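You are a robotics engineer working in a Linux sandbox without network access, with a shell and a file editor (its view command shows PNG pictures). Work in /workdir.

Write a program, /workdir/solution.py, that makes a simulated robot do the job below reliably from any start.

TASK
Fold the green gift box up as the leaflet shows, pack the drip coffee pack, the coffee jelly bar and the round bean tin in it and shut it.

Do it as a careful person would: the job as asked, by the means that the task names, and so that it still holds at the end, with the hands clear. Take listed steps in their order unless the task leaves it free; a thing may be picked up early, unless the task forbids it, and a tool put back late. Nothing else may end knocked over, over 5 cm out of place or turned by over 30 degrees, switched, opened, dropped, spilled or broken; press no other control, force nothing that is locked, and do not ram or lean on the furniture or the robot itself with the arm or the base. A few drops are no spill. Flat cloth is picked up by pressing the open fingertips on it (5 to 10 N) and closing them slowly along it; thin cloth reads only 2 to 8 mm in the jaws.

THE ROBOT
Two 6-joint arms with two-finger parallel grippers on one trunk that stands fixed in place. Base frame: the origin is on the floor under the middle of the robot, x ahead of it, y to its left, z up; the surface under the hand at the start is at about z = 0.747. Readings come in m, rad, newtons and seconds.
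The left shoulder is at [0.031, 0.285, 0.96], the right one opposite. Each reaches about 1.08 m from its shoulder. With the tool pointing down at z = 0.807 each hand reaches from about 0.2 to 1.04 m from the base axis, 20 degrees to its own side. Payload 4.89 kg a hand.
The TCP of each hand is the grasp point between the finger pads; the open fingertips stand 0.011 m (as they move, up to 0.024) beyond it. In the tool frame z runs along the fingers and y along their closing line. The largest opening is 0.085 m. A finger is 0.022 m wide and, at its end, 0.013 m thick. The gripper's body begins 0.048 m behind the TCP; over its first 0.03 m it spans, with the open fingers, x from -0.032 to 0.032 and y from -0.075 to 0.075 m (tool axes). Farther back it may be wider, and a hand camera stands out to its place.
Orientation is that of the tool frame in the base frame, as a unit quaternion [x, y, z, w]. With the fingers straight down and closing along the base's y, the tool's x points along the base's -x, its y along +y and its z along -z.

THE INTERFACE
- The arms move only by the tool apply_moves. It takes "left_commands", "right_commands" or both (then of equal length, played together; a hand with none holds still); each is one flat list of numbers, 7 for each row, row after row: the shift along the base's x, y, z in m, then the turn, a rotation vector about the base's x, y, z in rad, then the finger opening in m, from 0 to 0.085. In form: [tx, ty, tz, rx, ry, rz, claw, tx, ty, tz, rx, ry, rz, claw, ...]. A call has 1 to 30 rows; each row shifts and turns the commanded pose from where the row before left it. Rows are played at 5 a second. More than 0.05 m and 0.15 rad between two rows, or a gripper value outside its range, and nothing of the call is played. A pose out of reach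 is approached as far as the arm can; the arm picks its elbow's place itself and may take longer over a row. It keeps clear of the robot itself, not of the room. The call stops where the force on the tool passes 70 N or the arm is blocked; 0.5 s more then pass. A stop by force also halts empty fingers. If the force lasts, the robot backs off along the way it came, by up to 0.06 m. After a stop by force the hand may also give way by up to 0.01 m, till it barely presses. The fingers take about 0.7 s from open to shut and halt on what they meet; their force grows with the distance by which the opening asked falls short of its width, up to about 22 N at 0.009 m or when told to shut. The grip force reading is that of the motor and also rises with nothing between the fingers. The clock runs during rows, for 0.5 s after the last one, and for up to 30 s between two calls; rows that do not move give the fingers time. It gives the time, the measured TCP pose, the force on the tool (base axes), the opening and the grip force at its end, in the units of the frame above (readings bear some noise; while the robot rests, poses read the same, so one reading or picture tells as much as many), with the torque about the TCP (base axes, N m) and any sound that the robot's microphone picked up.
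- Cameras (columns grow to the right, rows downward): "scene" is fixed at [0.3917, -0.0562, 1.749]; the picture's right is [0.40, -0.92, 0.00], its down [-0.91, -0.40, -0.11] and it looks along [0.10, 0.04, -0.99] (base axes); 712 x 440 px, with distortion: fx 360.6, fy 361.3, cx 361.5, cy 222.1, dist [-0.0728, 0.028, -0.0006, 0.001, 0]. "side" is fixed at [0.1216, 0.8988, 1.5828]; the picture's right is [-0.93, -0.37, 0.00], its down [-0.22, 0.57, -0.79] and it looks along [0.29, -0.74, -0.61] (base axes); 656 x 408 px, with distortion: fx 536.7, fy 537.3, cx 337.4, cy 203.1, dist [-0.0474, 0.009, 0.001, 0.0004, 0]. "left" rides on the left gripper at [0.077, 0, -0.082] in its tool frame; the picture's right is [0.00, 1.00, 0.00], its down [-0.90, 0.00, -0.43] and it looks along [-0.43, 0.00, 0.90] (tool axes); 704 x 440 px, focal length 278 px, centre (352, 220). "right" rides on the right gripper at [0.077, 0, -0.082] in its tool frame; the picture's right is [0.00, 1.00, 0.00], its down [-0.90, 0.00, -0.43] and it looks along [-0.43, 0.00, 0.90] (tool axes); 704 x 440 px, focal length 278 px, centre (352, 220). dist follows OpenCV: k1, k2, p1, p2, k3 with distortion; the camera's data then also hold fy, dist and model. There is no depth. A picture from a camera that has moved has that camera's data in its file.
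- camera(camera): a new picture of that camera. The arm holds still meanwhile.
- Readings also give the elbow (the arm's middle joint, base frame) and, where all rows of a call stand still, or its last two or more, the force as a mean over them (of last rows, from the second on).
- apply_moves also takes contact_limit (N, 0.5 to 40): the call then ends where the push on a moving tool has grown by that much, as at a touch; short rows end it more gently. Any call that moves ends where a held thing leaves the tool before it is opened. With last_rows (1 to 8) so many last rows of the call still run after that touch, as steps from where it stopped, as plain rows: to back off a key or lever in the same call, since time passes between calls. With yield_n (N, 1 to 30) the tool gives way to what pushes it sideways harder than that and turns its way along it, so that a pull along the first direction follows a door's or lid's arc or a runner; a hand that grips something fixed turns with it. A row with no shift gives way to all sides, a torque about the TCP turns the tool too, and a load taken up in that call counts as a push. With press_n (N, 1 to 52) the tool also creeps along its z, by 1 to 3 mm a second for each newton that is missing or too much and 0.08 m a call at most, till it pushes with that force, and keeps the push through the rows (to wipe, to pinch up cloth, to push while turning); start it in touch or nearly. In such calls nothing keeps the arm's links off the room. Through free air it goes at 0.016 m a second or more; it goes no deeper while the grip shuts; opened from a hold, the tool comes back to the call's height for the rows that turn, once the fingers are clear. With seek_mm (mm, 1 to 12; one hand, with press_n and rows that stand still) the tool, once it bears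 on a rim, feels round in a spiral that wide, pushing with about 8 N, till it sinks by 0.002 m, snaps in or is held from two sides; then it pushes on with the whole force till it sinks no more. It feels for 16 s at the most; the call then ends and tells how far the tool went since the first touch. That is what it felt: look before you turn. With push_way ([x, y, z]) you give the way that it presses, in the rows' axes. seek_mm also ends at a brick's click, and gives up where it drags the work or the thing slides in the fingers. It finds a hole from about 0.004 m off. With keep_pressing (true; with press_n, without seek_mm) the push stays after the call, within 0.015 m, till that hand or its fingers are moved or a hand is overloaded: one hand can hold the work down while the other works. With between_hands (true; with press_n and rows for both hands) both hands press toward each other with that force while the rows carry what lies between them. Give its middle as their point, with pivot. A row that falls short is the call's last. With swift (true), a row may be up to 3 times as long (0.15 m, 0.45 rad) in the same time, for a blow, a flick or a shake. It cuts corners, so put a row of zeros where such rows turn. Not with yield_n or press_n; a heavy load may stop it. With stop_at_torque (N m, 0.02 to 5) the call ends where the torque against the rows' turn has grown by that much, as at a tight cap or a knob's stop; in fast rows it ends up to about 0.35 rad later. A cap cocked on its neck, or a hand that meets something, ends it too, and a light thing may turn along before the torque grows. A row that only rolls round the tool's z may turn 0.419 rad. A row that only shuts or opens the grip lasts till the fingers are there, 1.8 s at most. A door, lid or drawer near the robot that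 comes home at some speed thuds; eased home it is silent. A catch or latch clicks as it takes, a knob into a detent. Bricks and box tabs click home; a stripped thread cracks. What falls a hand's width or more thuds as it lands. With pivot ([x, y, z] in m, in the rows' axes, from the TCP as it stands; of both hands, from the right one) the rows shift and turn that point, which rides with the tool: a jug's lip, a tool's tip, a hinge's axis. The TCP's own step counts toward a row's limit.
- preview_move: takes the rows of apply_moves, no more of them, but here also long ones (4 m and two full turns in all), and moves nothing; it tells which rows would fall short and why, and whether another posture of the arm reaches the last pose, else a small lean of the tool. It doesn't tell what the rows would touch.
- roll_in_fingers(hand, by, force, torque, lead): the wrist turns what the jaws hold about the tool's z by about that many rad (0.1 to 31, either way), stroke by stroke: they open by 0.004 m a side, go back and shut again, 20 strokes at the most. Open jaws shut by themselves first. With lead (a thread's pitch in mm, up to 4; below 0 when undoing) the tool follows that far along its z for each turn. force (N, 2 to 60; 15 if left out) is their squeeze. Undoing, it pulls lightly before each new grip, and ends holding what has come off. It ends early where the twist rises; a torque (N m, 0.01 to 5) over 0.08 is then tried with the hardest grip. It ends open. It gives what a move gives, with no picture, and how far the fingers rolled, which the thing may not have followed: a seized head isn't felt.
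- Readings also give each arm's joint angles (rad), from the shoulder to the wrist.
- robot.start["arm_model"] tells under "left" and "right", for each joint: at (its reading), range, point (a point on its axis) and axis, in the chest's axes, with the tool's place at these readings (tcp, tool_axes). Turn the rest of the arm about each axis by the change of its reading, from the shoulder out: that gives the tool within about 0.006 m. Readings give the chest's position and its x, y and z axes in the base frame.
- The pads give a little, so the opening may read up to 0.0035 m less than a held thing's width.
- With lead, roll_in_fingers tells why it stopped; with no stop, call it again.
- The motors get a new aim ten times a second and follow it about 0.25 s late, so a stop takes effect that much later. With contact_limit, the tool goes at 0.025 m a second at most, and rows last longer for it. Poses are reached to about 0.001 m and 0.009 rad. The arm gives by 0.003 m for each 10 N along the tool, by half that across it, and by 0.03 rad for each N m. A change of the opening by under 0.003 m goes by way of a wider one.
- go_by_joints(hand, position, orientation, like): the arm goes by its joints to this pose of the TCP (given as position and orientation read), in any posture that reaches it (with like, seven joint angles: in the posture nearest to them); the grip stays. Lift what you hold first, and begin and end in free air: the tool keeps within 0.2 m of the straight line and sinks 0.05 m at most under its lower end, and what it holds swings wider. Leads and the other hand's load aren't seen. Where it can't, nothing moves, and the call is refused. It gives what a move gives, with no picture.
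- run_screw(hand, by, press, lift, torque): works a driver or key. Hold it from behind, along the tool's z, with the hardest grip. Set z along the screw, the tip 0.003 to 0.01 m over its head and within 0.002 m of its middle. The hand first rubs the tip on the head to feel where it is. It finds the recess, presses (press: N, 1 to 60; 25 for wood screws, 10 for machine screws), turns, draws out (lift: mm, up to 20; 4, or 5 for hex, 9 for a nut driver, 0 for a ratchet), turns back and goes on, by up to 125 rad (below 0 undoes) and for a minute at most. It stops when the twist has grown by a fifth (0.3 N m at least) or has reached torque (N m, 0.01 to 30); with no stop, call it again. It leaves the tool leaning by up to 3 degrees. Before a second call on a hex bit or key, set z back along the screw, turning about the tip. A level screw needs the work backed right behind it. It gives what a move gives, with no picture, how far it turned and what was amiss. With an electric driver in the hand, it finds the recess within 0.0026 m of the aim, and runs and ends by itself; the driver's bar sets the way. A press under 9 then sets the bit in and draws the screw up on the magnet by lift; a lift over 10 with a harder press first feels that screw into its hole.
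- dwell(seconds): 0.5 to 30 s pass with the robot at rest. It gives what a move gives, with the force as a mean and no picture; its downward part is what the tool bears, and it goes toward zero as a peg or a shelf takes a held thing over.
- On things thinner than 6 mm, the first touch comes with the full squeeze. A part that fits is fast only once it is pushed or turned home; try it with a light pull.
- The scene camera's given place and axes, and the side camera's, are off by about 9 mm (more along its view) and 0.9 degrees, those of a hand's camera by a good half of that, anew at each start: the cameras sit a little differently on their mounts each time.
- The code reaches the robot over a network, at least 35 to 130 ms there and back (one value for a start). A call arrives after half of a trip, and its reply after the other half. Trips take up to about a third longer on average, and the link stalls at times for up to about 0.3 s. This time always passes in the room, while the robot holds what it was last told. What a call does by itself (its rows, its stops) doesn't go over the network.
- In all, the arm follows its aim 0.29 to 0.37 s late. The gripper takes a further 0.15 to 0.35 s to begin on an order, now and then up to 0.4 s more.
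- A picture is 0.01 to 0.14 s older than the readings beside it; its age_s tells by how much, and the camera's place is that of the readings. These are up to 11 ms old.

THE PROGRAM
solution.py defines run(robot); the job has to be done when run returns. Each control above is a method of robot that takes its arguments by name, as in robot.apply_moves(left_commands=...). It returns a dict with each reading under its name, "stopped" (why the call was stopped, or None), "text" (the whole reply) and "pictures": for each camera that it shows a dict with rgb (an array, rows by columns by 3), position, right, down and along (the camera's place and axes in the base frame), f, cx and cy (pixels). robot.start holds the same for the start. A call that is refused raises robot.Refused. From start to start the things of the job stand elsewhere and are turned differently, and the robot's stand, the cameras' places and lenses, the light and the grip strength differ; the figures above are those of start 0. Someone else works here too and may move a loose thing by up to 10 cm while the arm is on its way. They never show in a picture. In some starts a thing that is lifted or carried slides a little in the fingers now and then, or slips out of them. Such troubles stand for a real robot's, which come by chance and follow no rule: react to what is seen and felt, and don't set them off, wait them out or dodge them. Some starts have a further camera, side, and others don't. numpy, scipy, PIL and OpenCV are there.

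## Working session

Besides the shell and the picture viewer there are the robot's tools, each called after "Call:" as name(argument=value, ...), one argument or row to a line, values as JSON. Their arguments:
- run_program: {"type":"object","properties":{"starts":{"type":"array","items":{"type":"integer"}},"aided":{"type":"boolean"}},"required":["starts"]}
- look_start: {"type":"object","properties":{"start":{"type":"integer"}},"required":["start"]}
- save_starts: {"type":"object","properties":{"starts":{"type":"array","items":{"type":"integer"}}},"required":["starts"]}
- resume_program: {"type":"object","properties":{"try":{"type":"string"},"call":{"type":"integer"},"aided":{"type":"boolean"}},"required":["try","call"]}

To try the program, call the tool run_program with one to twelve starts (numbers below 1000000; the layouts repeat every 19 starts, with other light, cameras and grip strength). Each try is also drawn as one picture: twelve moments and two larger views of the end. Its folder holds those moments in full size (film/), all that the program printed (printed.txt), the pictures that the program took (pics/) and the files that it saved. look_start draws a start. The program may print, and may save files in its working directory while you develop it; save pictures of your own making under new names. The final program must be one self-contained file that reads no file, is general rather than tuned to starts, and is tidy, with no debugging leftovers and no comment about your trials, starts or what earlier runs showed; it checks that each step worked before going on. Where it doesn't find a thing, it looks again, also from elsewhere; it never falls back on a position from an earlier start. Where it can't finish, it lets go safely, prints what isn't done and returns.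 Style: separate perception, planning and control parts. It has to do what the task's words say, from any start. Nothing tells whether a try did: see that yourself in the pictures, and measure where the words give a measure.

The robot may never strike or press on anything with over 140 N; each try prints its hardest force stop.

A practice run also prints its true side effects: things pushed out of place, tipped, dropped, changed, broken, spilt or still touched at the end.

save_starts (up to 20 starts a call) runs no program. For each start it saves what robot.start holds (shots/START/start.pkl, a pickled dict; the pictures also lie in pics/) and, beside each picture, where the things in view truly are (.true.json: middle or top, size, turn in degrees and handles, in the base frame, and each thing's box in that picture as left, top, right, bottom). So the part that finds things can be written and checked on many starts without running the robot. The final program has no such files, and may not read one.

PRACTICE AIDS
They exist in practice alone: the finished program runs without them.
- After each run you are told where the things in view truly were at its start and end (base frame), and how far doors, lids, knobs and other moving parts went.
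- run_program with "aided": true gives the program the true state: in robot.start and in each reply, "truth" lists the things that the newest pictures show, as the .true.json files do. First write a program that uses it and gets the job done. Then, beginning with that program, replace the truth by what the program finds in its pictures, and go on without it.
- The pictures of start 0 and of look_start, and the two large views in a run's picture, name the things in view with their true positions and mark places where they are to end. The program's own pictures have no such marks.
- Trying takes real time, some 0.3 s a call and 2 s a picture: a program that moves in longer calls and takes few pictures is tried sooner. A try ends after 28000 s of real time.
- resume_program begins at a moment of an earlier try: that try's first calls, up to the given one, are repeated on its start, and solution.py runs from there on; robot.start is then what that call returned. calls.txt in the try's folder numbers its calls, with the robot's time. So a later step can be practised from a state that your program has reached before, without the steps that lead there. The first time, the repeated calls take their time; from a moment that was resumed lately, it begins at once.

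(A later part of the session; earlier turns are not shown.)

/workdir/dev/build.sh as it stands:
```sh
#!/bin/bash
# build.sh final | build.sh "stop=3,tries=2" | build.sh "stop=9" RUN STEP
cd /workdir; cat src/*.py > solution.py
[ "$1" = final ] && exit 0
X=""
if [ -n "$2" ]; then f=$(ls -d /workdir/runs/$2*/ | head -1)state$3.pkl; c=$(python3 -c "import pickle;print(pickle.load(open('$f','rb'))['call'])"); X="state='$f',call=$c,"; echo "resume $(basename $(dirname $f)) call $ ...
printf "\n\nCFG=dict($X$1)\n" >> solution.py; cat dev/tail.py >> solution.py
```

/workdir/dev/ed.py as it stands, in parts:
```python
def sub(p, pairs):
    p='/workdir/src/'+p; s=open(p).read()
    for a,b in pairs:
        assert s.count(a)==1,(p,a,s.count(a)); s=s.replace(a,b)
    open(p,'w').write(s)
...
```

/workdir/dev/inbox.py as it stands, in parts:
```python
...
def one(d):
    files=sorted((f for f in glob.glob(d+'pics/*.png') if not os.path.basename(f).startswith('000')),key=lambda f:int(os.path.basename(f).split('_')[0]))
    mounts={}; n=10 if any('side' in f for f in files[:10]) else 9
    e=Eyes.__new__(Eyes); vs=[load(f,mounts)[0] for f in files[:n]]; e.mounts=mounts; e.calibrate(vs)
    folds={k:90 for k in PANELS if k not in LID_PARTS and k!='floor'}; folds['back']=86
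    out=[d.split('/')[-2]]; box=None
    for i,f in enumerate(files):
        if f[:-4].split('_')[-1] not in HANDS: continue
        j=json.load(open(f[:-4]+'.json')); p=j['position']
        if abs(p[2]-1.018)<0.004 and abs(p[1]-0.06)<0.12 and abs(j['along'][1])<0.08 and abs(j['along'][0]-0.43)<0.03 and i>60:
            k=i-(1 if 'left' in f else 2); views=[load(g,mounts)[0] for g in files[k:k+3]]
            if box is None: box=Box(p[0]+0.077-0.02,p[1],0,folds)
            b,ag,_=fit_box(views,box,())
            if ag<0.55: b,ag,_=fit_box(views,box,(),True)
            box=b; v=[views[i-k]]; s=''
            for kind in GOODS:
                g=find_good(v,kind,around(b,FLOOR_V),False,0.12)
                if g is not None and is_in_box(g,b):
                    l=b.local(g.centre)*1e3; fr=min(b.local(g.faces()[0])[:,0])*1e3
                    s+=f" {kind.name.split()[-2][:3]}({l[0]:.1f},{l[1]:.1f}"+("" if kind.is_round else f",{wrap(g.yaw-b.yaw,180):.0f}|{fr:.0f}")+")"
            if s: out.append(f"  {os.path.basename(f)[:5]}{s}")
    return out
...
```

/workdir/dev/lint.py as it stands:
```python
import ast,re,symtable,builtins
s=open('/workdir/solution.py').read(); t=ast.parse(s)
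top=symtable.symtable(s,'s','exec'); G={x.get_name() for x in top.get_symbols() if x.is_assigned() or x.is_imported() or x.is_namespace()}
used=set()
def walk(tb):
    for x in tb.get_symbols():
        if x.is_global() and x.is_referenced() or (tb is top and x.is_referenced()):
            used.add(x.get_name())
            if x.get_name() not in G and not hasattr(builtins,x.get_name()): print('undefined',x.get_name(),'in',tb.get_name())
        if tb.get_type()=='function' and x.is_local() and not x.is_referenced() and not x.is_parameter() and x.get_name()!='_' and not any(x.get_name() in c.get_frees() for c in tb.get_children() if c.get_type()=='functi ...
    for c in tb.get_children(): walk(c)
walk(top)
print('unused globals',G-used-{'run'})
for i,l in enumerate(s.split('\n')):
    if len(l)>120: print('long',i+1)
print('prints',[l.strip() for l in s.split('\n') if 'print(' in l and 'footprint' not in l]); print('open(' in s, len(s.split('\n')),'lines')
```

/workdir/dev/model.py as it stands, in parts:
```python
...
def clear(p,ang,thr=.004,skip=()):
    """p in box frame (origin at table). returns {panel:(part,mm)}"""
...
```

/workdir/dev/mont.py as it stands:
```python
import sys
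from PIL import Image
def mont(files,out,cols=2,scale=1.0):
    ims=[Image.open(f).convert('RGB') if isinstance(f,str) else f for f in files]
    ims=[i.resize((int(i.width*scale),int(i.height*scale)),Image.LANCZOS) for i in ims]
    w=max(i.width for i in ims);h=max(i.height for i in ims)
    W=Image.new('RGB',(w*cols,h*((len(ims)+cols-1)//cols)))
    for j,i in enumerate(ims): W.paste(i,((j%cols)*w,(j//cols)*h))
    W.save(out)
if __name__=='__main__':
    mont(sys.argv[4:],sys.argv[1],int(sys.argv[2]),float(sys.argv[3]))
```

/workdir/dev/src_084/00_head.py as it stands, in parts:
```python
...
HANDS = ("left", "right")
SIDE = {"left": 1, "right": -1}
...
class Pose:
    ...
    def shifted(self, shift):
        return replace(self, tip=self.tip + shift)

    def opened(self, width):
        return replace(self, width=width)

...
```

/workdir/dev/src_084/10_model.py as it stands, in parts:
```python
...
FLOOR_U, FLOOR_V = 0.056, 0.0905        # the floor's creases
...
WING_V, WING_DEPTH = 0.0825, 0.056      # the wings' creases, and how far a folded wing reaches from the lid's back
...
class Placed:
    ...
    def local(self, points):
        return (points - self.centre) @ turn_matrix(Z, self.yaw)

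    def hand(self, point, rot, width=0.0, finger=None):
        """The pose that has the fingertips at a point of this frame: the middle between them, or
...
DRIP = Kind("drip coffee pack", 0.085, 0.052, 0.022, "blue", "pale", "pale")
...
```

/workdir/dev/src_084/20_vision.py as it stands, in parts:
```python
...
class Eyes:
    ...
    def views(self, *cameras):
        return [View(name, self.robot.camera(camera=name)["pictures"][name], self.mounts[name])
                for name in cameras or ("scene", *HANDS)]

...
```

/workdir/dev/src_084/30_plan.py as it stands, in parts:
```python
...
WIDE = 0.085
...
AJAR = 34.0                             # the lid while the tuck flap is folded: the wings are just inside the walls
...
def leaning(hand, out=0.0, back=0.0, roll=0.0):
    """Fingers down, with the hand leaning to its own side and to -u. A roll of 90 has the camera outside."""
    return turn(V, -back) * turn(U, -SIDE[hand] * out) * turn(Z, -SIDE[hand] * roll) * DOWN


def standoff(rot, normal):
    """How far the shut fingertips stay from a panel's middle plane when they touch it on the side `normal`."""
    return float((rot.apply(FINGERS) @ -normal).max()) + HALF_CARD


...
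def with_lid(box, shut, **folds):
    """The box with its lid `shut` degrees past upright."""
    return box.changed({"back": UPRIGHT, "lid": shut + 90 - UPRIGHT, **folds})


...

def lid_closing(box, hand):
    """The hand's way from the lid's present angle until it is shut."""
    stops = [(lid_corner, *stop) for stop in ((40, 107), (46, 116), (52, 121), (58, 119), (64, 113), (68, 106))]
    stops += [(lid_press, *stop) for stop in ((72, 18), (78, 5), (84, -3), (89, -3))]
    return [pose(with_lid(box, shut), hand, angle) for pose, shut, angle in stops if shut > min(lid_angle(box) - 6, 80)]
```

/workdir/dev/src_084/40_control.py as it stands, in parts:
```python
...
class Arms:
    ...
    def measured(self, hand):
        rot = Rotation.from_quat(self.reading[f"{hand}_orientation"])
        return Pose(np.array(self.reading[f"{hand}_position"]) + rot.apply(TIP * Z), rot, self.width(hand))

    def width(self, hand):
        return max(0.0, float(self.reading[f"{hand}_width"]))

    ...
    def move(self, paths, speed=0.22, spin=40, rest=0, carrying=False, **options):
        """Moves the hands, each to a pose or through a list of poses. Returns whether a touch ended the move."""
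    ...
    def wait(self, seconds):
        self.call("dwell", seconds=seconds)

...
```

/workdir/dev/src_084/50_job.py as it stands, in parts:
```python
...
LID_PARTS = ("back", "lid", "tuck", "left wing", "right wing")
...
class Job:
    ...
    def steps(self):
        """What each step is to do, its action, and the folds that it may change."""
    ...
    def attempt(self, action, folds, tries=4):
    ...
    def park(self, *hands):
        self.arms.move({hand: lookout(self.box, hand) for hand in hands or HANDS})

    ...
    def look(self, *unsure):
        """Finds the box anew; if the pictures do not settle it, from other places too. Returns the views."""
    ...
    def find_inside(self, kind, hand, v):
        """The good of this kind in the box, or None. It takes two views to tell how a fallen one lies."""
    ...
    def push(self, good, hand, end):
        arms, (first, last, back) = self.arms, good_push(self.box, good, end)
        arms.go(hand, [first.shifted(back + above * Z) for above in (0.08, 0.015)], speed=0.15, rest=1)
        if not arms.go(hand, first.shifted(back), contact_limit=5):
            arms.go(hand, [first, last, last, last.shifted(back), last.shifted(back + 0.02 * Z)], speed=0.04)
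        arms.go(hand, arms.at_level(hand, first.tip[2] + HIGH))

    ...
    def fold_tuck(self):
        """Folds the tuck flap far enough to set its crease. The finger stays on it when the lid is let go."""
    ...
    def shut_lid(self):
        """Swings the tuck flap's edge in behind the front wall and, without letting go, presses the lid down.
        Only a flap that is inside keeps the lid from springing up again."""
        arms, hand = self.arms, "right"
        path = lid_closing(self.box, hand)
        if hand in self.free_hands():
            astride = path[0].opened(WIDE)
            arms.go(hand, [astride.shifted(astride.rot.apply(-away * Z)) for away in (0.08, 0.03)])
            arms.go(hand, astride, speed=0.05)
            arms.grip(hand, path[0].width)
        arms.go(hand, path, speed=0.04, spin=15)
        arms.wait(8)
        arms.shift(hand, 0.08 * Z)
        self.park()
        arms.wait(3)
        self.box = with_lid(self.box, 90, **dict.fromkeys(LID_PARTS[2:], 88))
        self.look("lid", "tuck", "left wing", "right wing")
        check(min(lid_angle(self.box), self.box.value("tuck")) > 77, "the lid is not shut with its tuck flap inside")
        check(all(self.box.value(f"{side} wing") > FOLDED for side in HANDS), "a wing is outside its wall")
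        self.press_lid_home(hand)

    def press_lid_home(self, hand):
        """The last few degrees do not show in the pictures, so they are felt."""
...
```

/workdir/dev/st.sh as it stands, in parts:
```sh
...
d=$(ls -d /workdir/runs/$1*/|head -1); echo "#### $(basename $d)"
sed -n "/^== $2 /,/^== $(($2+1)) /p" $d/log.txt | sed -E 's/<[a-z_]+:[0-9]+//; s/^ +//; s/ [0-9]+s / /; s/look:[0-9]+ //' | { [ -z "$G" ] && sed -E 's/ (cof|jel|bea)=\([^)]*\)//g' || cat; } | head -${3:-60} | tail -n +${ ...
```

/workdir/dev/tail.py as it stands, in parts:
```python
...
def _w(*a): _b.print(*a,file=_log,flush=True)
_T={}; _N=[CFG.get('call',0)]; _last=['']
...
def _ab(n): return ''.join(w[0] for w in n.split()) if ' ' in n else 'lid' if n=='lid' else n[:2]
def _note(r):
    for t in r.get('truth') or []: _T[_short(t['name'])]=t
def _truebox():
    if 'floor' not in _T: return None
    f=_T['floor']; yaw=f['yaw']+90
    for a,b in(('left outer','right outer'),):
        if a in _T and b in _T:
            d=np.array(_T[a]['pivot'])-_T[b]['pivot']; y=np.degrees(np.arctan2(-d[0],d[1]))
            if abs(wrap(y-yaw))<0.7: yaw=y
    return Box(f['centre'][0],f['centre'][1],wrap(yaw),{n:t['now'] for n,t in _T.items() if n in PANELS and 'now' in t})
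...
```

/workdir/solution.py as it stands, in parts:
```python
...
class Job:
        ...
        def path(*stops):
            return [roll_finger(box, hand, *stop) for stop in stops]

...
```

```bash
cd /workdir; cat > dev/e9.py <<'EOF'
# carries on an unaided try with the state of an aided twin; CFG['at'] picks the moment
arms=job.arms; arms.aim={h:arms.measured(h).opened(min(WIDE,arms.width(h))) for h in HANDS}
_T.clear(); _note(job.eyes.robot.start); job.eyes.views(); t=_truebox(); _w('TRUE',t and (round(t.x,4),round(t.y,4),round(t.yaw,1)),{_ab(n):v['now'] for n,v in _T.items() if n in LID_PARTS+('front',)})
if CFG['at']=='clamped':
    arms.aim['left']=arms.aim['left'].opened(WING_DEPTH-0.008)
    job.box=with_lid(job.box,AJAR,**{'left wing':87,'right wing':87}); job.look('right wing'); job.fold_tuck(); job.shut_lid()
if CFG['at']=='shut':
    job.box=with_lid(job.box,90,**dict.fromkeys(LID_PARTS[2:],88)); job.look("lid","tuck","left wing","right wing")
    for i in range(3):
        try: job.press_lid_home('right')
        except Mishap as m: _w('!!',m)
EOF
grep -n "self.robot" src/20_vision.py | head -3; dev/build.sh "exp='e9',at='clamped'" 086_start328 15
```

```text
339:        self.robot = robot
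343:        return [View(name, picture, self.mounts[name]) for name, picture in self.robot.start["pictures"].items()]
346:        return [View(name, self.robot.camera(camera=name)["pictures"][name], self.mounts[name])
resume 086_start328 call 422
```

Call:
resume_program(
  try="085_start328",
  call=414,
  aided=true,
)

```text
start 328: the program ran to its end; ended at 640 s after 10 calls; force stops 0; side effects: gift flap is still touched; picture: runs/087_start328/film.png
truly, at the start (base frame, m): green gift box middle [0.719, 0.025, 0.748], turned 125.0 degrees; drip coffee pack middle [0.633, 0.453, 0.758], turned 66.0 degrees; green gift box inside top [0.715, 0.022, 0.749], turned 125.0 degrees; coffee jelly bar middle [0.96, 0.32, 0.757], turned -126.0 degrees; round bean tin middle [0.655, -0.379, 0.758], turned 170.0 degrees; green gift box tuck flap middle [0.508, -0.125, 0.748], turned to -0.0 degrees (shut 90.0, open 0.0); green gift box lid middle [0.576, -0.077, 0.748], turned to -0.0 degrees (shut 90.0, open 0.0); green gift box left lid wing middle [0.637, -0.164, 0.748], turned to 0.0 degrees (shut 90.0, open 0.0); green gift box right lid wing middle [0.514, 0.01, 0.748], turned to 0.0 degrees (shut 90.0, open 0.0); green gift box back wall middle [0.647, -0.026, 0.748], turned to -0.0 degrees (shut 90.0, open 0.0); green gift box left back ear middle [0.714, -0.118, 0.748], turned to 0.0 degrees (shut 90.0, open 0.0); green gift box right back ear middle [0.583, 0.067, 0.748], turned to 0.0 degrees (shut 90.0, open 0.0); green gift box left outer wall middle [0.79, -0.076, 0.748], turned to -0.0 degrees (shut 90.0, open 0.0); green gift box right inner wall middle [0.608, 0.18, 0.748], turned to 0.0 degrees (shut 90.0, open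 0.0); green gift box left wall top middle [0.81, -0.104, 0.748], turned to 0.0 degrees (shut 90.0, open 0.0); green gift box right wall top middle [0.628, 0.153, 0.748], turned to 0.0 degrees (shut 90.0, open 0.0)
truly, at the end (base frame, m): green gift box middle [0.658, 0.064, 0.748], turned -100.0 degrees; green gift box inside top [0.662, 0.063, 0.749], turned -100.0 degrees; coffee jelly bar middle [0.654, 0.005, 0.759], turned 169.0 degrees; round bean tin middle [0.657, 0.059, 0.76], turned 161.0 degrees; green gift box left lid wing middle [0.669, 0.146, 0.823], turned to 88.3 degrees (shut 90.0, open 0.0); green gift box tuck flap middle [0.6, 0.074, 0.89], turned to -1.0 degrees (shut 90.0, open 0.0); green gift box left wall top middle [0.674, 0.151, 0.812], turned to 88.3 degrees (shut 90.0, open 0.0); green gift box lid middle [0.668, 0.062, 0.843], turned to 55.2 degrees (shut 90.0, open 0.0); green gift box left front ear middle [0.643, 0.157, 0.779], turned to 89.5 degrees (shut 90.0, open 0.0); green gift box left inner wall middle [0.674, 0.148, 0.781], turned to 91.0 degrees (shut 90.0, open 0.0); green gift box left outer wall middle [0.675, 0.153, 0.78], turned to 89.6 degrees (shut 90.0, open 0.0); green gift box left back ear middle [0.704, 0.145, 0.778], turned to 89.5 degrees (shut 90.0, open 0.0); green gift box right lid wing middle [0.638, -0.017, 0.823], turned to 88.3 degrees (shut 90.0, open 0.0); green gift box front wall middle [0.603, 0.074, 0.78], turned to 89.2 degrees (shut 90.0, open 0.0); green gift box right wall top middle [0.642, -0.024, 0.812], turned to 87.0 degrees (shut 90.0, open 0.0); green gift box back wall middle [0.713, 0.054, 0.78], turned to 90.7 degrees (shut 90.0, open 0.0)
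truly, parts that move: green gift box tuck flap turns from 90 (shut) to 0 (open) degrees: -0 at the start, -5.7 to 0.3 on the way, -1 at the end; green gift box lid turns from 90 (shut) to 0 (open) degrees: -0 at the start, -8.2 to 62.9 on the way, 55.2 at the end; green gift box left lid wing turns from 90 (shut) to 0 (open) degrees: 0 at the start, 0 to 93.5 on the way, 88.3 at the end; green gift box right lid wing turns from 90 (shut) to 0 (open) degrees: 0 at the start, -8.1 to 99.8 on the way, 88.3 at the end; green gift box back wall turns from 90 (shut) to 0 (open) degrees: -0 at the start, -0 to 90.7 on the way, 90.7 at the end; green gift box left back ear turns from 90 (shut) to 0 (open) degrees: 0 at the start, 0 to 139.1 on the way, 89.5 at the end; green gift box right back ear turns from 90 (shut) to 0 (open) degrees: 0 at the start, 0 to 145.2 on the way, 89.5 at the end; green gift box left outer wall turns from 90 (shut) to 0 (open) degrees: -0 at the start, -0.5 to 89.7 on the way, 89.6 at the end
```

```bash
cd /workdir; cp dev/final_084.py solution.py; grep -vE "hardest" runs/087_start328/log.txt | sed -E 's/ (cof|jel|bea)=\([^)]*\)//g; s/<[a-z_]+:[0-9]+//' | cut -c1-170 | tail -22; python3 - <<'EOF'
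import sys; sys.path.insert(0,'dev')
from mont import mont
from PIL import Image,ImageDraw
ims=[]
for n,box in (('434_right',None),('443_right',None),('452_left',None),('461_left',None)):
    im=Image.open(f'runs/085_start328/pics/{n}.png').convert('RGB'); ImageDraw.Draw(im).text((3,3),n,fill='yellow'); ims.append(im)
mont(ims,'dev/m.png',2,0.8)
EOF
```

```text
  429 629s fold_tuck:1716 R[0,0,0]w50.2 x=663 y=70 yaw=-1 tilt=0 lw=88 lb=88 lid=39 li=91 lo=90 lfe=90 tu=-1 lbe=90 fr=89 ba=91 rw=88
  430 631s fold_tuck:1718 R[-1,0,4]w50.2 x=671 y=72 yaw=-6 tilt=2 lid=63 tu=-6 rb=87
  431 639s fold_tuck:1720  
  432 640s fold_tuck:1721 R[1,-1,1]w50.2 x=658 y=64 yaw=-10 tilt=0 lid=55 tu=-1
!! CRASH Traceback (most recent call last):
  File "solution.py", line 1866, in run
    try: exec(open('/workdir/dev/'+CFG['exp']+'.py').read(),{**globals(),'job':job,'arms':job.arms})
         ~~~~^^^^^^^^^^^^^^^^^^^^^^^^^^^^^^^^^^^^^^^^^^^^^^^^^^^^^^^^^^^^^^^^^^^^^^^^^^^^^^^^^^^^^^^
  File "<string>", line 6, in <module>
  File "solution.py", line 1722, in fold_tuck
    self.check_clamp()
    ~~~~~~~~~~~~~~~~^^
  File "solution.py", line 1711, in check_clamp
    check(self.arms.width("left") > WING_DEPTH - 0.006, "the lid and its left wing are not between the fingers")
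    ~~~~~^^^^^^^^^^^^^^^^^^^^^^^^^^^^^^^^^^^^^^^^^^^^^^^^^^^^^^^^^^^^^^^^^^^^^^^^^^^^^^^^^^^^^^^^^^^^^^^^^^^^^^^
  File "solution.py", line 1902, in check
    _chk(c,t)
    ~~~~^^^^^
  File "solution.py", line 1138, in check
    raise Mishap(trouble)
<run_path>.Mishap: the lid and its left wing are not between the fingers
```

View /workdir/dev/m.png

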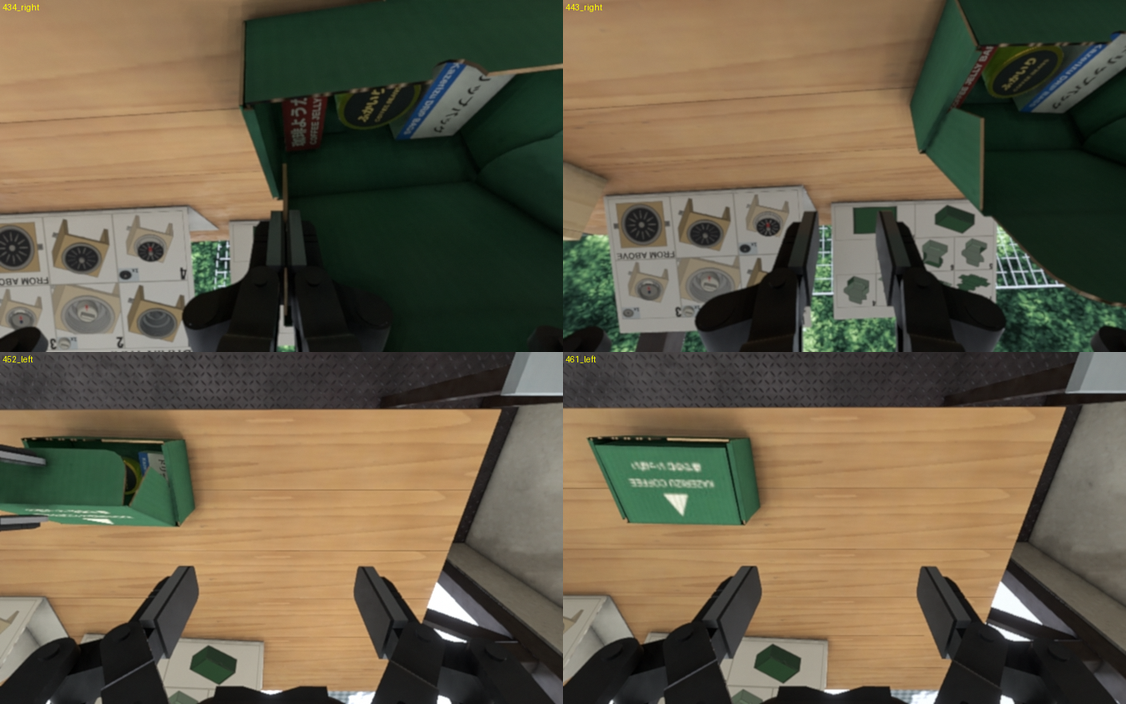

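```bash
cd /workdir; sed -i 's/abs(p\[2\]-1.018)<0.004/abs(p[2]-1.018)<0.007/' dev/inbox.py; timeout 550 python3 dev/inbox.py 084 085 | sed -E 's/^(08[45]_start[0-9]+).*->/\1/; s/ bea.*//'
```

```text
084_start316  465_r cof(4.6,49.6,-1|-38) jel(5.7,-56.8,8|-41)
084_start317  460_r cof(4.6,50.4,0|-38) jel(1.6,-60.2,4|-44)
084_start318  475_r cof(2.7,53.2,-1|-40)
084_start319  473_r cof(4.5,51.9,0|-38) jel(-0.8,-61.9,-4|-47)
084_start320  489_r cof(3.8,51.9,1|-39) jel(2.8,-58.6,-0|-42)
084_start321  498_r cof(3.7,51.5,-0|-39) jel(4.5,-60.6,2|-41)
084_start322  477_r cof(2.5,51.7,-0|-40) jel(3.8,-58.9,1|-42)
084_start323  497_r cof(3.3,52.8,0|-39) jel(2.1,-60.3,1|-43)
084_start324  467_r cof(3.1,51.4,-0|-40) jel(3.8,-58.9,2|-42)
084_start325  451_r cof(3.2,52.6,-1|-40) jel(0.8,-58.9,-0|-44)
084_start326  473_r cof(3.2,51.0,1|-40) jel(0.4,-57.6,-0|-45)
084_start327  528_r cof(3.1,52.2,-0|-40) jel(1.0,-59.2,2|-45)
085_start328  416_r cof(5.4,50.2,-1|-38) jel(6.3,-61.8,-0|-39)
085_start329  486_r cof(2.5,53.0,0|-40) jel(8.4,-62.1,0|-37)
085_start330  464_r cof(4.5,54.4,1|-38) jel(2.1,-61.4,0|-43)
085_start331  482_r cof(3.2,50.7,-0|-40) jel(-1.1,-60.4,-2|-47)
085_start332  493_r cof(4.1,48.8,-2|-39) jel(3.0,-61.1,1|-42)
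085_start333  467_r cof(5.4,52.0,1|-38) jel(-0.7,-61.8,-1|-46)
085_start334  440_r cof(2.8,54.5,0|-40) jel(4.1,-60.4,3|-42)
085_start335  467_r cof(3.4,54.2,-1|-40) jel(1.3,-57.0,-0|-44)
085_start336  454_r cof(1.3,53.2,3|-42) jel(-0.2,-60.3,-4|-46)
085_start337  488_r cof(1.9,50.5,1|-41) jel(1.3,-58.4,2|-44)
085_start338  487_r cof(5.5,55.1,1|-37)
085_start339  499_r cof(4.1,49.4,1|-39) jel(2.8,-60.5,-1|-42)
```

```bash
cd /workdir; cat > /tmp/e.py <<'EOF'
import sys; sys.path.insert(0,'/workdir/dev')
from ed import *
sub('30_plan.py',[('''def lid_closing(box, hand):''','''def wall_stop(box, hand, gap):
    """The left fingertips behind the top of the upright back wall, or the right ones before the front wall."""
    end = SIDE[hand]
    rot = leaning(hand, 30, -end * 15, 90)
    return box.hand((end * (FLOOR_U + standoff(rot, end * U) + gap), 0, 0.052), rot)


def lid_closing(box, hand):''')])
sub('50_job.py',[('''        self.press_lid_home(hand)

''','''        self.square_box()
        self.press_lid_home(hand)

    def square_box(self):
        """Brings the back wall upright, which may lean out a little, by a light squeeze against the front wall."""
        arms = self.arms

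        def stops(gap, *heights):
            return {hand: [wall_stop(self.box, hand, gap).shifted(above * Z) for above in heights] for hand in HANDS}

        arms.move(stops(0.02, 0.12, 0))
        arms.move(stops(-0.001, 0), contact_limit=6)
        arms.wait(5)
        arms.move(stops(0.02, 0, 0.12), speed=0.1)
        self.park()

''')])
EOF
python3 /tmp/e.py
cat > dev/e10.py <<'EOF'
arms=job.arms; G=with_lid.__globals__
def tr(tag,job=job):
    job.eyes.views(); _w('TRUE',tag,{_ab(n):v['now'] for n,v in _T.items() if n in LID_PARTS+('front',)})
if CFG.get('drip'):
    g=job.find_inside(DRIP,'left',0.05); job.push(g,'left',CFG['drip']); job.find_inside(DRIP,'left',0.05); job.park()
    b=_truebox(); _w('TRUE drip',np.round(b.local(np.array(_T[DRIP.name]['centre']))*1e3,1))
G['UPRIGHT']=CFG.get('upright',89.0)
if CFG.get('tuck'):
    tf=G['tuck_finger']; G['tuck_finger']=lambda box,hand,tuck,*a,tf=tf,cap=CFG['tuck'],**k: tf(box,hand,min(tuck,cap),*a,**k)
sq=job.square_box
def square(sq=sq,tr=tr,job=job):
    tr('before'); sq(); tr('after'); job.arms.wait(20); tr('later')
job.square_box=square
for what,action,folds in job.steps()[15:]:
    _w('==',what); job.attempt(action,folds)
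tr('end'); _w('!! END')
EOF
dev/build.sh "exp='e10',drip=0.056,upright=83.0,tuck=122" 058_start160 15
```

```text
resume 058_start160 call 425
```

Call:
resume_program(
  try="058_start160",
  call=425,
  aided=true,
)

```text
start 160: the program ran to its end; ended at 791 s after 79 calls; force stops 0; side effects: none; picture: runs/088_start160/film.png
truly, at the start (base frame, m): green gift box middle [0.707, 0.159, 0.748], turned -61.0 degrees; drip coffee pack middle [0.71, 0.468, 0.758], turned -36.0 degrees; green gift box inside top [0.71, 0.161, 0.749], turned -61.0 degrees; coffee jelly bar middle [0.882, 0.33, 0.759], turned -61.0 degrees; round bean tin middle [0.702, -0.23, 0.758], turned -28.0 degrees; green gift box right front ear middle [0.687, 0.018, 0.748], turned to -0.0 degrees (shut 90.0, open 0.0); green gift box front wall middle [0.63, 0.116, 0.748], turned to 0.0 degrees (shut 90.0, open 0.0); green gift box right outer wall middle [0.767, 0.052, 0.748], turned to -0.0 degrees (shut 90.0, open 0.0); green gift box right wall top middle [0.784, 0.022, 0.748], turned to -0.0 degrees (shut 90.0, open 0.0); green gift box left inner wall middle [0.613, 0.326, 0.748], turned to -0.0 degrees (shut 90.0, open 0.0); green gift box right inner wall middle [0.8, -0.007, 0.748], turned to -0.0 degrees (shut 90.0, open 0.0); green gift box left wall top middle [0.63, 0.296, 0.748], turned to -0.0 degrees (shut 90.0, open 0.0); green gift box left back ear middle [0.726, 0.3, 0.748], turned to 0.0 degrees (shut 90.0, open 0.0); green gift box left outer wall middle [0.646, 0.267, 0.748], turned to 0.0 degrees (shut 90.0, open 0.0); green gift box left lid wing middle [0.808, 0.339, 0.748], turned to 0.0 degrees (shut 90.0, open 0.0); green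 gift box left front ear middle [0.576, 0.216, 0.748], turned to 0.0 degrees (shut 90.0, open 0.0)
truly, at the end (base frame, m): green gift box middle [0.613, 0.074, 0.748], turned -97.0 degrees; drip coffee pack middle [0.618, 0.128, 0.76], turned -9.0 degrees; coffee jelly bar middle [0.614, 0.015, 0.759], turned -1.0 degrees; round bean tin middle [0.613, 0.065, 0.76], turned -36.0 degrees; green gift box right wall top middle [0.602, -0.014, 0.812], turned to 89.0 degrees (shut 90.0, open 0.0); green gift box left wall top middle [0.624, 0.162, 0.812], turned to 89.1 degrees (shut 90.0, open 0.0); green gift box right lid wing middle [0.604, -0.008, 0.786], turned to 89.1 degrees (shut 90.0, open 0.0); green gift box right outer wall middle [0.601, -0.016, 0.78], turned to 89.6 degrees (shut 90.0, open 0.0); green gift box left lid wing middle [0.625, 0.156, 0.786], turned to 89.1 degrees (shut 90.0, open 0.0); green gift box right inner wall middle [0.602, -0.011, 0.781], turned to 90.3 degrees (shut 90.0, open 0.0); green gift box left outer wall middle [0.624, 0.164, 0.78], turned to 89.6 degrees (shut 90.0, open 0.0); green gift box left inner wall middle [0.624, 0.159, 0.781], turned to 90.3 degrees (shut 90.0, open 0.0); green gift box lid middle [0.615, 0.074, 0.81], turned to 92.7 degrees (shut 90.0, open 0.0); green gift box back wall middle [0.669, 0.067, 0.78], turned to 89.4 degrees (shut 90.0, open 0.0); green gift box front wall middle [0.557, 0.081, 0.78], turned to 90.3 degrees (shut 90.0, open 0.0); green gift box tuck flap middle [0.56, 0.081, 0.779], turned to 86.8 degrees (shut 90.0, open 0.0)
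truly, parts that move: green gift box right front ear turns from 90 (shut) to 0 (open) degrees: -0 at the start, -0 to 89.5 on the way, 89.5 at the end; green gift box front wall turns from 90 (shut) to 0 (open) degrees: 0 at the start, 0 to 90.3 on the way, 90.3 at the end; green gift box right outer wall turns from 90 (shut) to 0 (open) degrees: -0 at the start, -0 to 89.6 on the way, 89.6 at the end; green gift box right wall top turns from 90 (shut) to 0 (open) degrees: -0 at the start, -0 to 89 on the way, 89 at the end; green gift box left inner wall turns from 90 (shut) to 0 (open) degrees: -0 at the start, -0 to 90.3 on the way, 90.3 at the end; green gift box right inner wall turns from 90 (shut) to 0 (open) degrees: -0 at the start, -0 to 90.4 on the way, 90.3 at the end; green gift box left wall top turns from 90 (shut) to 0 (open) degrees: -0 at the start, -0 to 89.1 on the way, 89.1 at the end; green gift box left back ear turns from 90 (shut) to 0 (open) degrees: 0 at the start, 0 to 89.5 on the way, 89.5 at the end
```

```bash
cd /workdir; cp dev/final_084.py solution.py; grep -E "TRUE|!!|ABOVE|square_box|press_lid|shut_lid|>>|^==" runs/088_start160/log.txt | grep -v hardest | sed -E 's/ (cof|jel|bea)=\([^)]*\)//g; s/<[a-z_]+:[0-9]+//' | cut -c1-150
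```

```text
TRUE drip [-2.7 53.  13. ]
== fold the lid's wings and tuck flap
== shut the lid
  474 725s shut_lid:1746 R[0,-1,2]w44.8 x=612 rw=89 lw=89 tu=93 lid=85
  475 726s shut_lid:1746 R[0,1,2]w44.8 tu=84 lid=95
  476 734s shut_lid:1747  
  477 736s shut_lid:1748 R[0,0,0]w44.8 
  478 738s park:1194 L[-1,0,0]w84.9 R[-1,0,0]w85.0 
  479 742s shut_lid:1750  
LOOK 482 look:1212 ag0.98 d0.2 e(1.2,0.5,-0.4) rw=88/89 lw=88/89 tu=88/84 lb=95/89 lid=101/95
TRUE before {'rw': 89.1, 'lw': 89.1, 'tu': 84.5, 'lid': 94.8, 'fr': 88.8, 'ba': 87.3}
  486 749s square_box:1765 L[0,0,0]w0.1 R[0,-1,0]w0.1 
  487 750s square_box:1766 L[3,-1,-1]w0.1 R[-3,0,1]w0.1 tu=86 lid=93 ba=89
  488 756s square_box:1767  
  489 758s square_box:1768 L[0,0,-1]w0.1 R[0,0,0]w0.1 
  490 762s park:1194 L[-1,0,0]w85.3 R[0,0,0]w85.2 
TRUE after {'rw': 89.1, 'lw': 89.1, 'tu': 86.8, 'lid': 92.7, 'fr': 90.3, 'ba': 89.4}
  494 783s shut_lid:1755  
TRUE later {'rw': 89.1, 'lw': 89.1, 'tu': 86.8, 'lid': 92.7, 'fr': 90.3, 'ba': 89.4}
  498 785s press_lid_home:1774 R[0,0,0]w0.0 
  499 787s press_lid_home:1775 R[0,1,0]w0.0 
  500 788s press_lid_home:1777 R[0,0,0]w0.0 
  501 791s park:1194 R[0,0,0]w84.6 
ABOVE -1.1 {'rw': 89.1, 'lw': 89.1, 'tu': 86.8, 'lid': 92.7, 'ba': 89.4}
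TRUE end {'rw': 89.1, 'lw': 89.1, 'tu': 86.8, 'lid': 92.7, 'fr': 90.3, 'ba': 89.4}
!! END
```

```bash
cd /workdir; dev/build.sh final; python3 dev/lint.py | grep -v "unused local"; cp solution.py dev/final_089.py; rm -rf dev/src_089; cp -r src dev/src_089
```

```text
unused globals set()
prints ['print(f"Trouble: {mishap}.")', 'print(f"Could not {what}: {mishap}.")', 'print("Not done: " + "; ".join(what for what, _, _ in steps[done:]) + ".")', 'print("The box is folded, packed and shut.")']
False 1795 lines
```

Call:
run_program(
  starts=[340,341,342,343,344,345,346,347,348,349,350,351],
)

```text
start 340: the program ran to its end; ended at 767 s after 513 calls; force stops 0; side effects: none; picture: runs/089_start340/film.png
truly, at the start (base frame, m): green gift box middle [0.613, 0.08, 0.748], turned -75.0 degrees; drip coffee pack middle [0.589, 0.318, 0.76], turned -12.0 degrees; green gift box inside top [0.617, 0.081, 0.749], turned -75.0 degrees; coffee jelly bar middle [0.783, 0.147, 0.759], turned -175.0 degrees; round bean tin middle [0.597, -0.225, 0.758], turned 21.0 degrees; green gift box right front ear middle [0.559, -0.052, 0.748], turned to -0.0 degrees (shut 90.0, open 0.0); green gift box right inner wall middle [0.663, -0.105, 0.748], turned to -0.0 degrees (shut 90.0, open 0.0); green gift box right wall top middle [0.654, -0.072, 0.748], turned to -0.0 degrees (shut 90.0, open 0.0); green gift box right outer wall middle [0.645, -0.039, 0.748], turned to -0.0 degrees (shut 90.0, open 0.0); green gift box left inner wall middle [0.563, 0.264, 0.748], turned to -0.0 degrees (shut 90.0, open 0.0); green gift box left wall top middle [0.572, 0.232, 0.748], turned to -0.0 degrees (shut 90.0, open 0.0); green gift box left back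 ear middle [0.667, 0.212, 0.748], turned to 0.0 degrees (shut 90.0, open 0.0); green gift box left lid wing middle [0.755, 0.228, 0.748], turned to 0.0 degrees (shut 90.0, open 0.0); green gift box front wall middle [0.528, 0.057, 0.748], turned to -0.0 degrees (shut 90.0, open 0.0); green gift box left outer wall middle [0.581, 0.199, 0.748], turned to 0.0 degrees (shut 90.0, open 0.0); green gift box right back ear middle [0.726, -0.007, 0.748], turned to 0.0 degrees (shut 90.0, open 0.0)
truly, at the end (base frame, m): green gift box middle [0.599, 0.073, 0.748], turned -91.0 degrees; drip coffee pack middle [0.603, 0.126, 0.76], turned -1.0 degrees; green gift box inside top [0.603, 0.073, 0.749], turned -91.0 degrees; coffee jelly bar middle [0.6, 0.009, 0.759], turned 177.0 degrees; round bean tin middle [0.601, 0.064, 0.76], turned 20.0 degrees; green gift box left wall top middle [0.6, 0.162, 0.812], turned to 88.6 degrees (shut 90.0, open 0.0); green gift box right wall top middle [0.598, -0.016, 0.812], turned to 88.8 degrees (shut 90.0, open 0.0); green gift box left lid wing middle [0.603, 0.156, 0.788], turned to 89.0 degrees (shut 90.0, open 0.0); green gift box left outer wall middle [0.6, 0.164, 0.78], turned to 89.6 degrees (shut 90.0, open 0.0); green gift box right lid wing middle [0.601, -0.01, 0.788], turned to 89.0 degrees (shut 90.0, open 0.0); green gift box left inner wall middle [0.6, 0.159, 0.781], turned to 90.8 degrees (shut 90.0, open 0.0); green gift box right outer wall middle [0.598, -0.018, 0.78], turned to 89.6 degrees (shut 90.0, open 0.0); green gift box left back ear middle [0.633, 0.161, 0.779], turned to 89.5 degrees (shut 90.0, open 0.0); green gift box left front ear middle [0.569, 0.162, 0.778], turned to 89.5 degrees (shut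 90.0, open 0.0); green gift box right inner wall middle [0.598, -0.013, 0.781], turned to 90.6 degrees (shut 90.0, open 0.0); green gift box right back ear middle [0.63, -0.016, 0.779], turned to 89.5 degrees (shut 90.0, open 0.0)
truly, parts that move: green gift box right front ear turns from 90 (shut) to 0 (open) degrees: -0 at the start, -0 to 129.7 on the way, 89.5 at the end; green gift box right inner wall turns from 90 (shut) to 0 (open) degrees: -0 at the start, -0 to 106.9 on the way, 90.6 at the end; green gift box right wall top turns from 90 (shut) to 0 (open) degrees: -0 at the start, -0 to 92.5 on the way, 88.8 at the end; green gift box right outer wall turns from 90 (shut) to 0 (open) degrees: -0 at the start, -0 to 92.3 on the way, 89.6 at the end; green gift box left inner wall turns from 90 (shut) to 0 (open) degrees: -0 at the start, -0 to 100.5 on the way, 90.8 at the end; green gift box left wall top turns from 90 (shut) to 0 (open) degrees: -0 at the start, -0.1 to 95.2 on the way, 88.6 at the end; green gift box left back ear turns from 90 (shut) to 0 (open) degrees: 0 at the start, 0 to 138.4 on the way, 89.5 at the end; green gift box left lid wing turns from 90 (shut) to 0 (open) degrees: 0 at the start, 0 to 96.6 on the way, 89 at the end
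The box is folded, packed and shut.

start 341: the program ran to its end; ended at 809 s after 540 calls; force stops 0; side effects: none; picture: runs/089_start341/film.png
truly, at the start (base frame, m): green gift box middle [0.549, 0.041, 0.748], turned -150.0 degrees; drip coffee pack middle [0.638, 0.278, 0.758], turned 162.0 degrees; green gift box inside top [0.551, 0.038, 0.749], turned -150.0 degrees; coffee jelly bar middle [0.491, 0.367, 0.757], turned 136.0 degrees; round bean tin middle [0.599, -0.309, 0.758], turned 116.0 degrees; green gift box right lid wing middle [0.546, -0.164, 0.748], turned to 0.0 degrees (shut 90.0, open 0.0); green gift box left front ear middle [0.602, 0.173, 0.748], turned to -0.0 degrees (shut 90.0, open 0.0); green gift box right back ear middle [0.495, -0.09, 0.748], turned to 0.0 degrees (shut 90.0, open 0.0); green gift box front wall middle [0.504, 0.117, 0.748], turned to 0.0 degrees (shut 90.0, open 0.0); green gift box lid middle [0.637, -0.109, 0.748], turned to -0.0 degrees (shut 90.0, open 0.0); green gift box tuck flap middle [0.68, -0.181, 0.748], turned to -0.0 degrees (shut 90.0, open 0.0); green gift box back wall middle [0.593, -0.034, 0.748], turned to -0.0 degrees (shut 90.0, open 0.0); green gift box left outer wall middle [0.655, 0.104, 0.748], turned to -0.0 degrees (shut 90.0, open 0.0); green gift box left wall top middle [0.684, 0.121, 0.748], turned to 0.0 degrees (shut 90.0, open 0.0); green gift box right outer wall middle [0.443, -0.021, 0.748], turned to -0.0 degrees (shut 90.0, open 0.0); green gift box right wall top middle [0.413, -0.038, 0.748], turned to -0.0 degrees (shut 90.0, open 0.0)
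truly, at the end (base frame, m): green gift box middle [0.596, 0.07, 0.748], turned -94.0 degrees; drip coffee pack middle [0.605, 0.121, 0.76], turned 175.0 degrees; green gift box inside top [0.6, 0.07, 0.749], turned -94.0 degrees; coffee jelly bar middle [0.594, 0.011, 0.759], turned 177.0 degrees; round bean tin middle [0.594, 0.063, 0.76], turned 113.0 degrees; green gift box right wall top middle [0.59, -0.019, 0.812], turned to 87.0 degrees (shut 90.0, open 0.0); green gift box left wall top middle [0.603, 0.158, 0.812], turned to 88.4 degrees (shut 90.0, open 0.0); green gift box right lid wing middle [0.59, -0.013, 0.788], turned to 89.0 degrees (shut 90.0, open 0.0); green gift box right outer wall middle [0.589, -0.021, 0.78], turned to 89.6 degrees (shut 90.0, open 0.0); green gift box left lid wing middle [0.603, 0.153, 0.788], turned to 89.0 degrees (shut 90.0, open 0.0); green gift box right inner wall middle [0.59, -0.016, 0.781], turned to 92.4 degrees (shut 90.0, open 0.0); green gift box left outer wall middle [0.603, 0.161, 0.78], turned to 89.6 degrees (shut 90.0, open 0.0); green gift box right back ear middle [0.621, -0.021, 0.778], turned to 89.5 degrees (shut 90.0, open 0.0); green gift box left inner wall middle [0.602, 0.156, 0.781], turned to 91.0 degrees (shut 90.0, open 0.0); green gift box left front ear middle [0.572, 0.161, 0.778], turned to 89.5 degrees (shut 90.0, open 0.0); green gift box right front ear middle [0.559, -0.016, 0.778], turned to 89.5 degrees (shut 90.0, open 0.0)
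truly, parts that move: green gift box right lid wing turns from 90 (shut) to 0 (open) degrees: 0 at the start, -9 to 94.2 on the way, 89 at the end; green gift box left front ear turns from 90 (shut) to 0 (open) degrees: -0 at the start, -0 to 135.4 on the way, 89.5 at the end; green gift box right back ear turns from 90 (shut) to 0 (open) degrees: 0 at the start, 0 to 141.9 on the way, 89.5 at the end; green gift box front wall turns from 90 (shut) to 0 (open) degrees: 0 at the start, -24.9 to 136.6 on the way, 90.3 at the end; green gift box lid turns from 90 (shut) to 0 (open) degrees: -0 at the start, -7.7 to 90.4 on the way, 90.4 at the end; green gift box tuck flap turns from 90 (shut) to 0 (open) degrees: -0 at the start, -0 to 139.9 on the way, 89.2 at the end; green gift box back wall turns from 90 (shut) to 0 (open) degrees: -0 at the start, -0 to 135.1 on the way, 89.8 at the end; green gift box left outer wall turns from 90 (shut) to 0 (open) degrees: -0 at the start, -0.5 to 90.7 on the way, 89.6 at the end
Trouble: the coffee jelly bar is not in the fingers.
The box is folded, packed and shut.

start 342: the program ran to its end; ended at 755 s after 518 calls; force stops 0; side effects: none; picture: runs/089_start342/film.png
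truly, at the start (base frame, m): green gift box middle [0.391, -0.059, 0.748], turned -87.0 degrees; drip coffee pack middle [0.584, 0.166, 0.758], turned -165.0 degrees; green gift box inside top [0.395, -0.058, 0.749], turned -87.0 degrees; coffee jelly bar middle [0.552, 0.256, 0.757], turned 16.0 degrees; round bean tin middle [0.524, -0.279, 0.758], turned -25.0 degrees; green gift box left lid wing middle [0.561, 0.058, 0.748], turned to 0.0 degrees (shut 90.0, open 0.0); green gift box left back ear middle [0.471, 0.06, 0.748], turned to 0.0 degrees (shut 90.0, open 0.0); green gift box left inner wall middle [0.38, 0.132, 0.748], turned to 0.0 degrees (shut 90.0, open 0.0); green gift box left wall top middle [0.382, 0.098, 0.748], turned to 0.0 degrees (shut 90.0, open 0.0); green gift box left outer wall middle [0.384, 0.064, 0.748], turned to -0.0 degrees (shut 90.0, open 0.0); leaflet middle [0.759, -0.46, 0.88], turned -90.0 degrees; green gift box lid middle [0.566, -0.048, 0.748], turned to -0.0 degrees (shut 90.0, open 0.0); green gift box back wall middle [0.479, -0.053, 0.748], turned to -0.0 degrees (shut 90.0, open 0.0); green gift box tuck flap middle [0.649, -0.043, 0.748], turned to -0.0 degrees (shut 90.0, open 0.0); green gift box left front ear middle [0.298, 0.049, 0.748], turned to -0.0 degrees (shut 90.0, open 0.0); green gift box right lid wing middle [0.573, -0.155, 0.748], turned to 0.0 degrees (shut 90.0, open 0.0)
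truly, at the end (base frame, m): green gift box middle [0.596, 0.028, 0.748], turned -93.0 degrees; drip coffee pack middle [0.603, 0.078, 0.76], turned 175.0 degrees; green gift box inside top [0.6, 0.028, 0.749], turned -93.0 degrees; coffee jelly bar middle [0.597, -0.034, 0.759], turned -2.0 degrees; round bean tin middle [0.594, 0.017, 0.76], turned -29.0 degrees; green gift box left wall top middle [0.601, 0.117, 0.812], turned to 88.9 degrees (shut 90.0, open 0.0); green gift box right wall top middle [0.591, -0.061, 0.812], turned to 88.8 degrees (shut 90.0, open 0.0); green gift box left lid wing middle [0.601, 0.111, 0.788], turned to 89.0 degrees (shut 90.0, open 0.0); green gift box right lid wing middle [0.592, -0.055, 0.788], turned to 89.0 degrees (shut 90.0, open 0.0); green gift box left outer wall middle [0.601, 0.119, 0.78], turned to 89.6 degrees (shut 90.0, open 0.0); green gift box right outer wall middle [0.591, -0.063, 0.78], turned to 89.6 degrees (shut 90.0, open 0.0); green gift box left inner wall middle [0.601, 0.114, 0.781], turned to 90.5 degrees (shut 90.0, open 0.0); green gift box left front ear middle [0.57, 0.118, 0.778], turned to 89.5 degrees (shut 90.0, open 0.0); green gift box right inner wall middle [0.591, -0.058, 0.781], turned to 90.6 degrees (shut 90.0, open 0.0); green gift box right back ear middle [0.622, -0.062, 0.778], turned to 89.5 degrees (shut 90.0, open 0.0); green gift box left back ear middle [0.632, 0.115, 0.778], turned to 89.5 degrees (shut 90.0, open 0.0)
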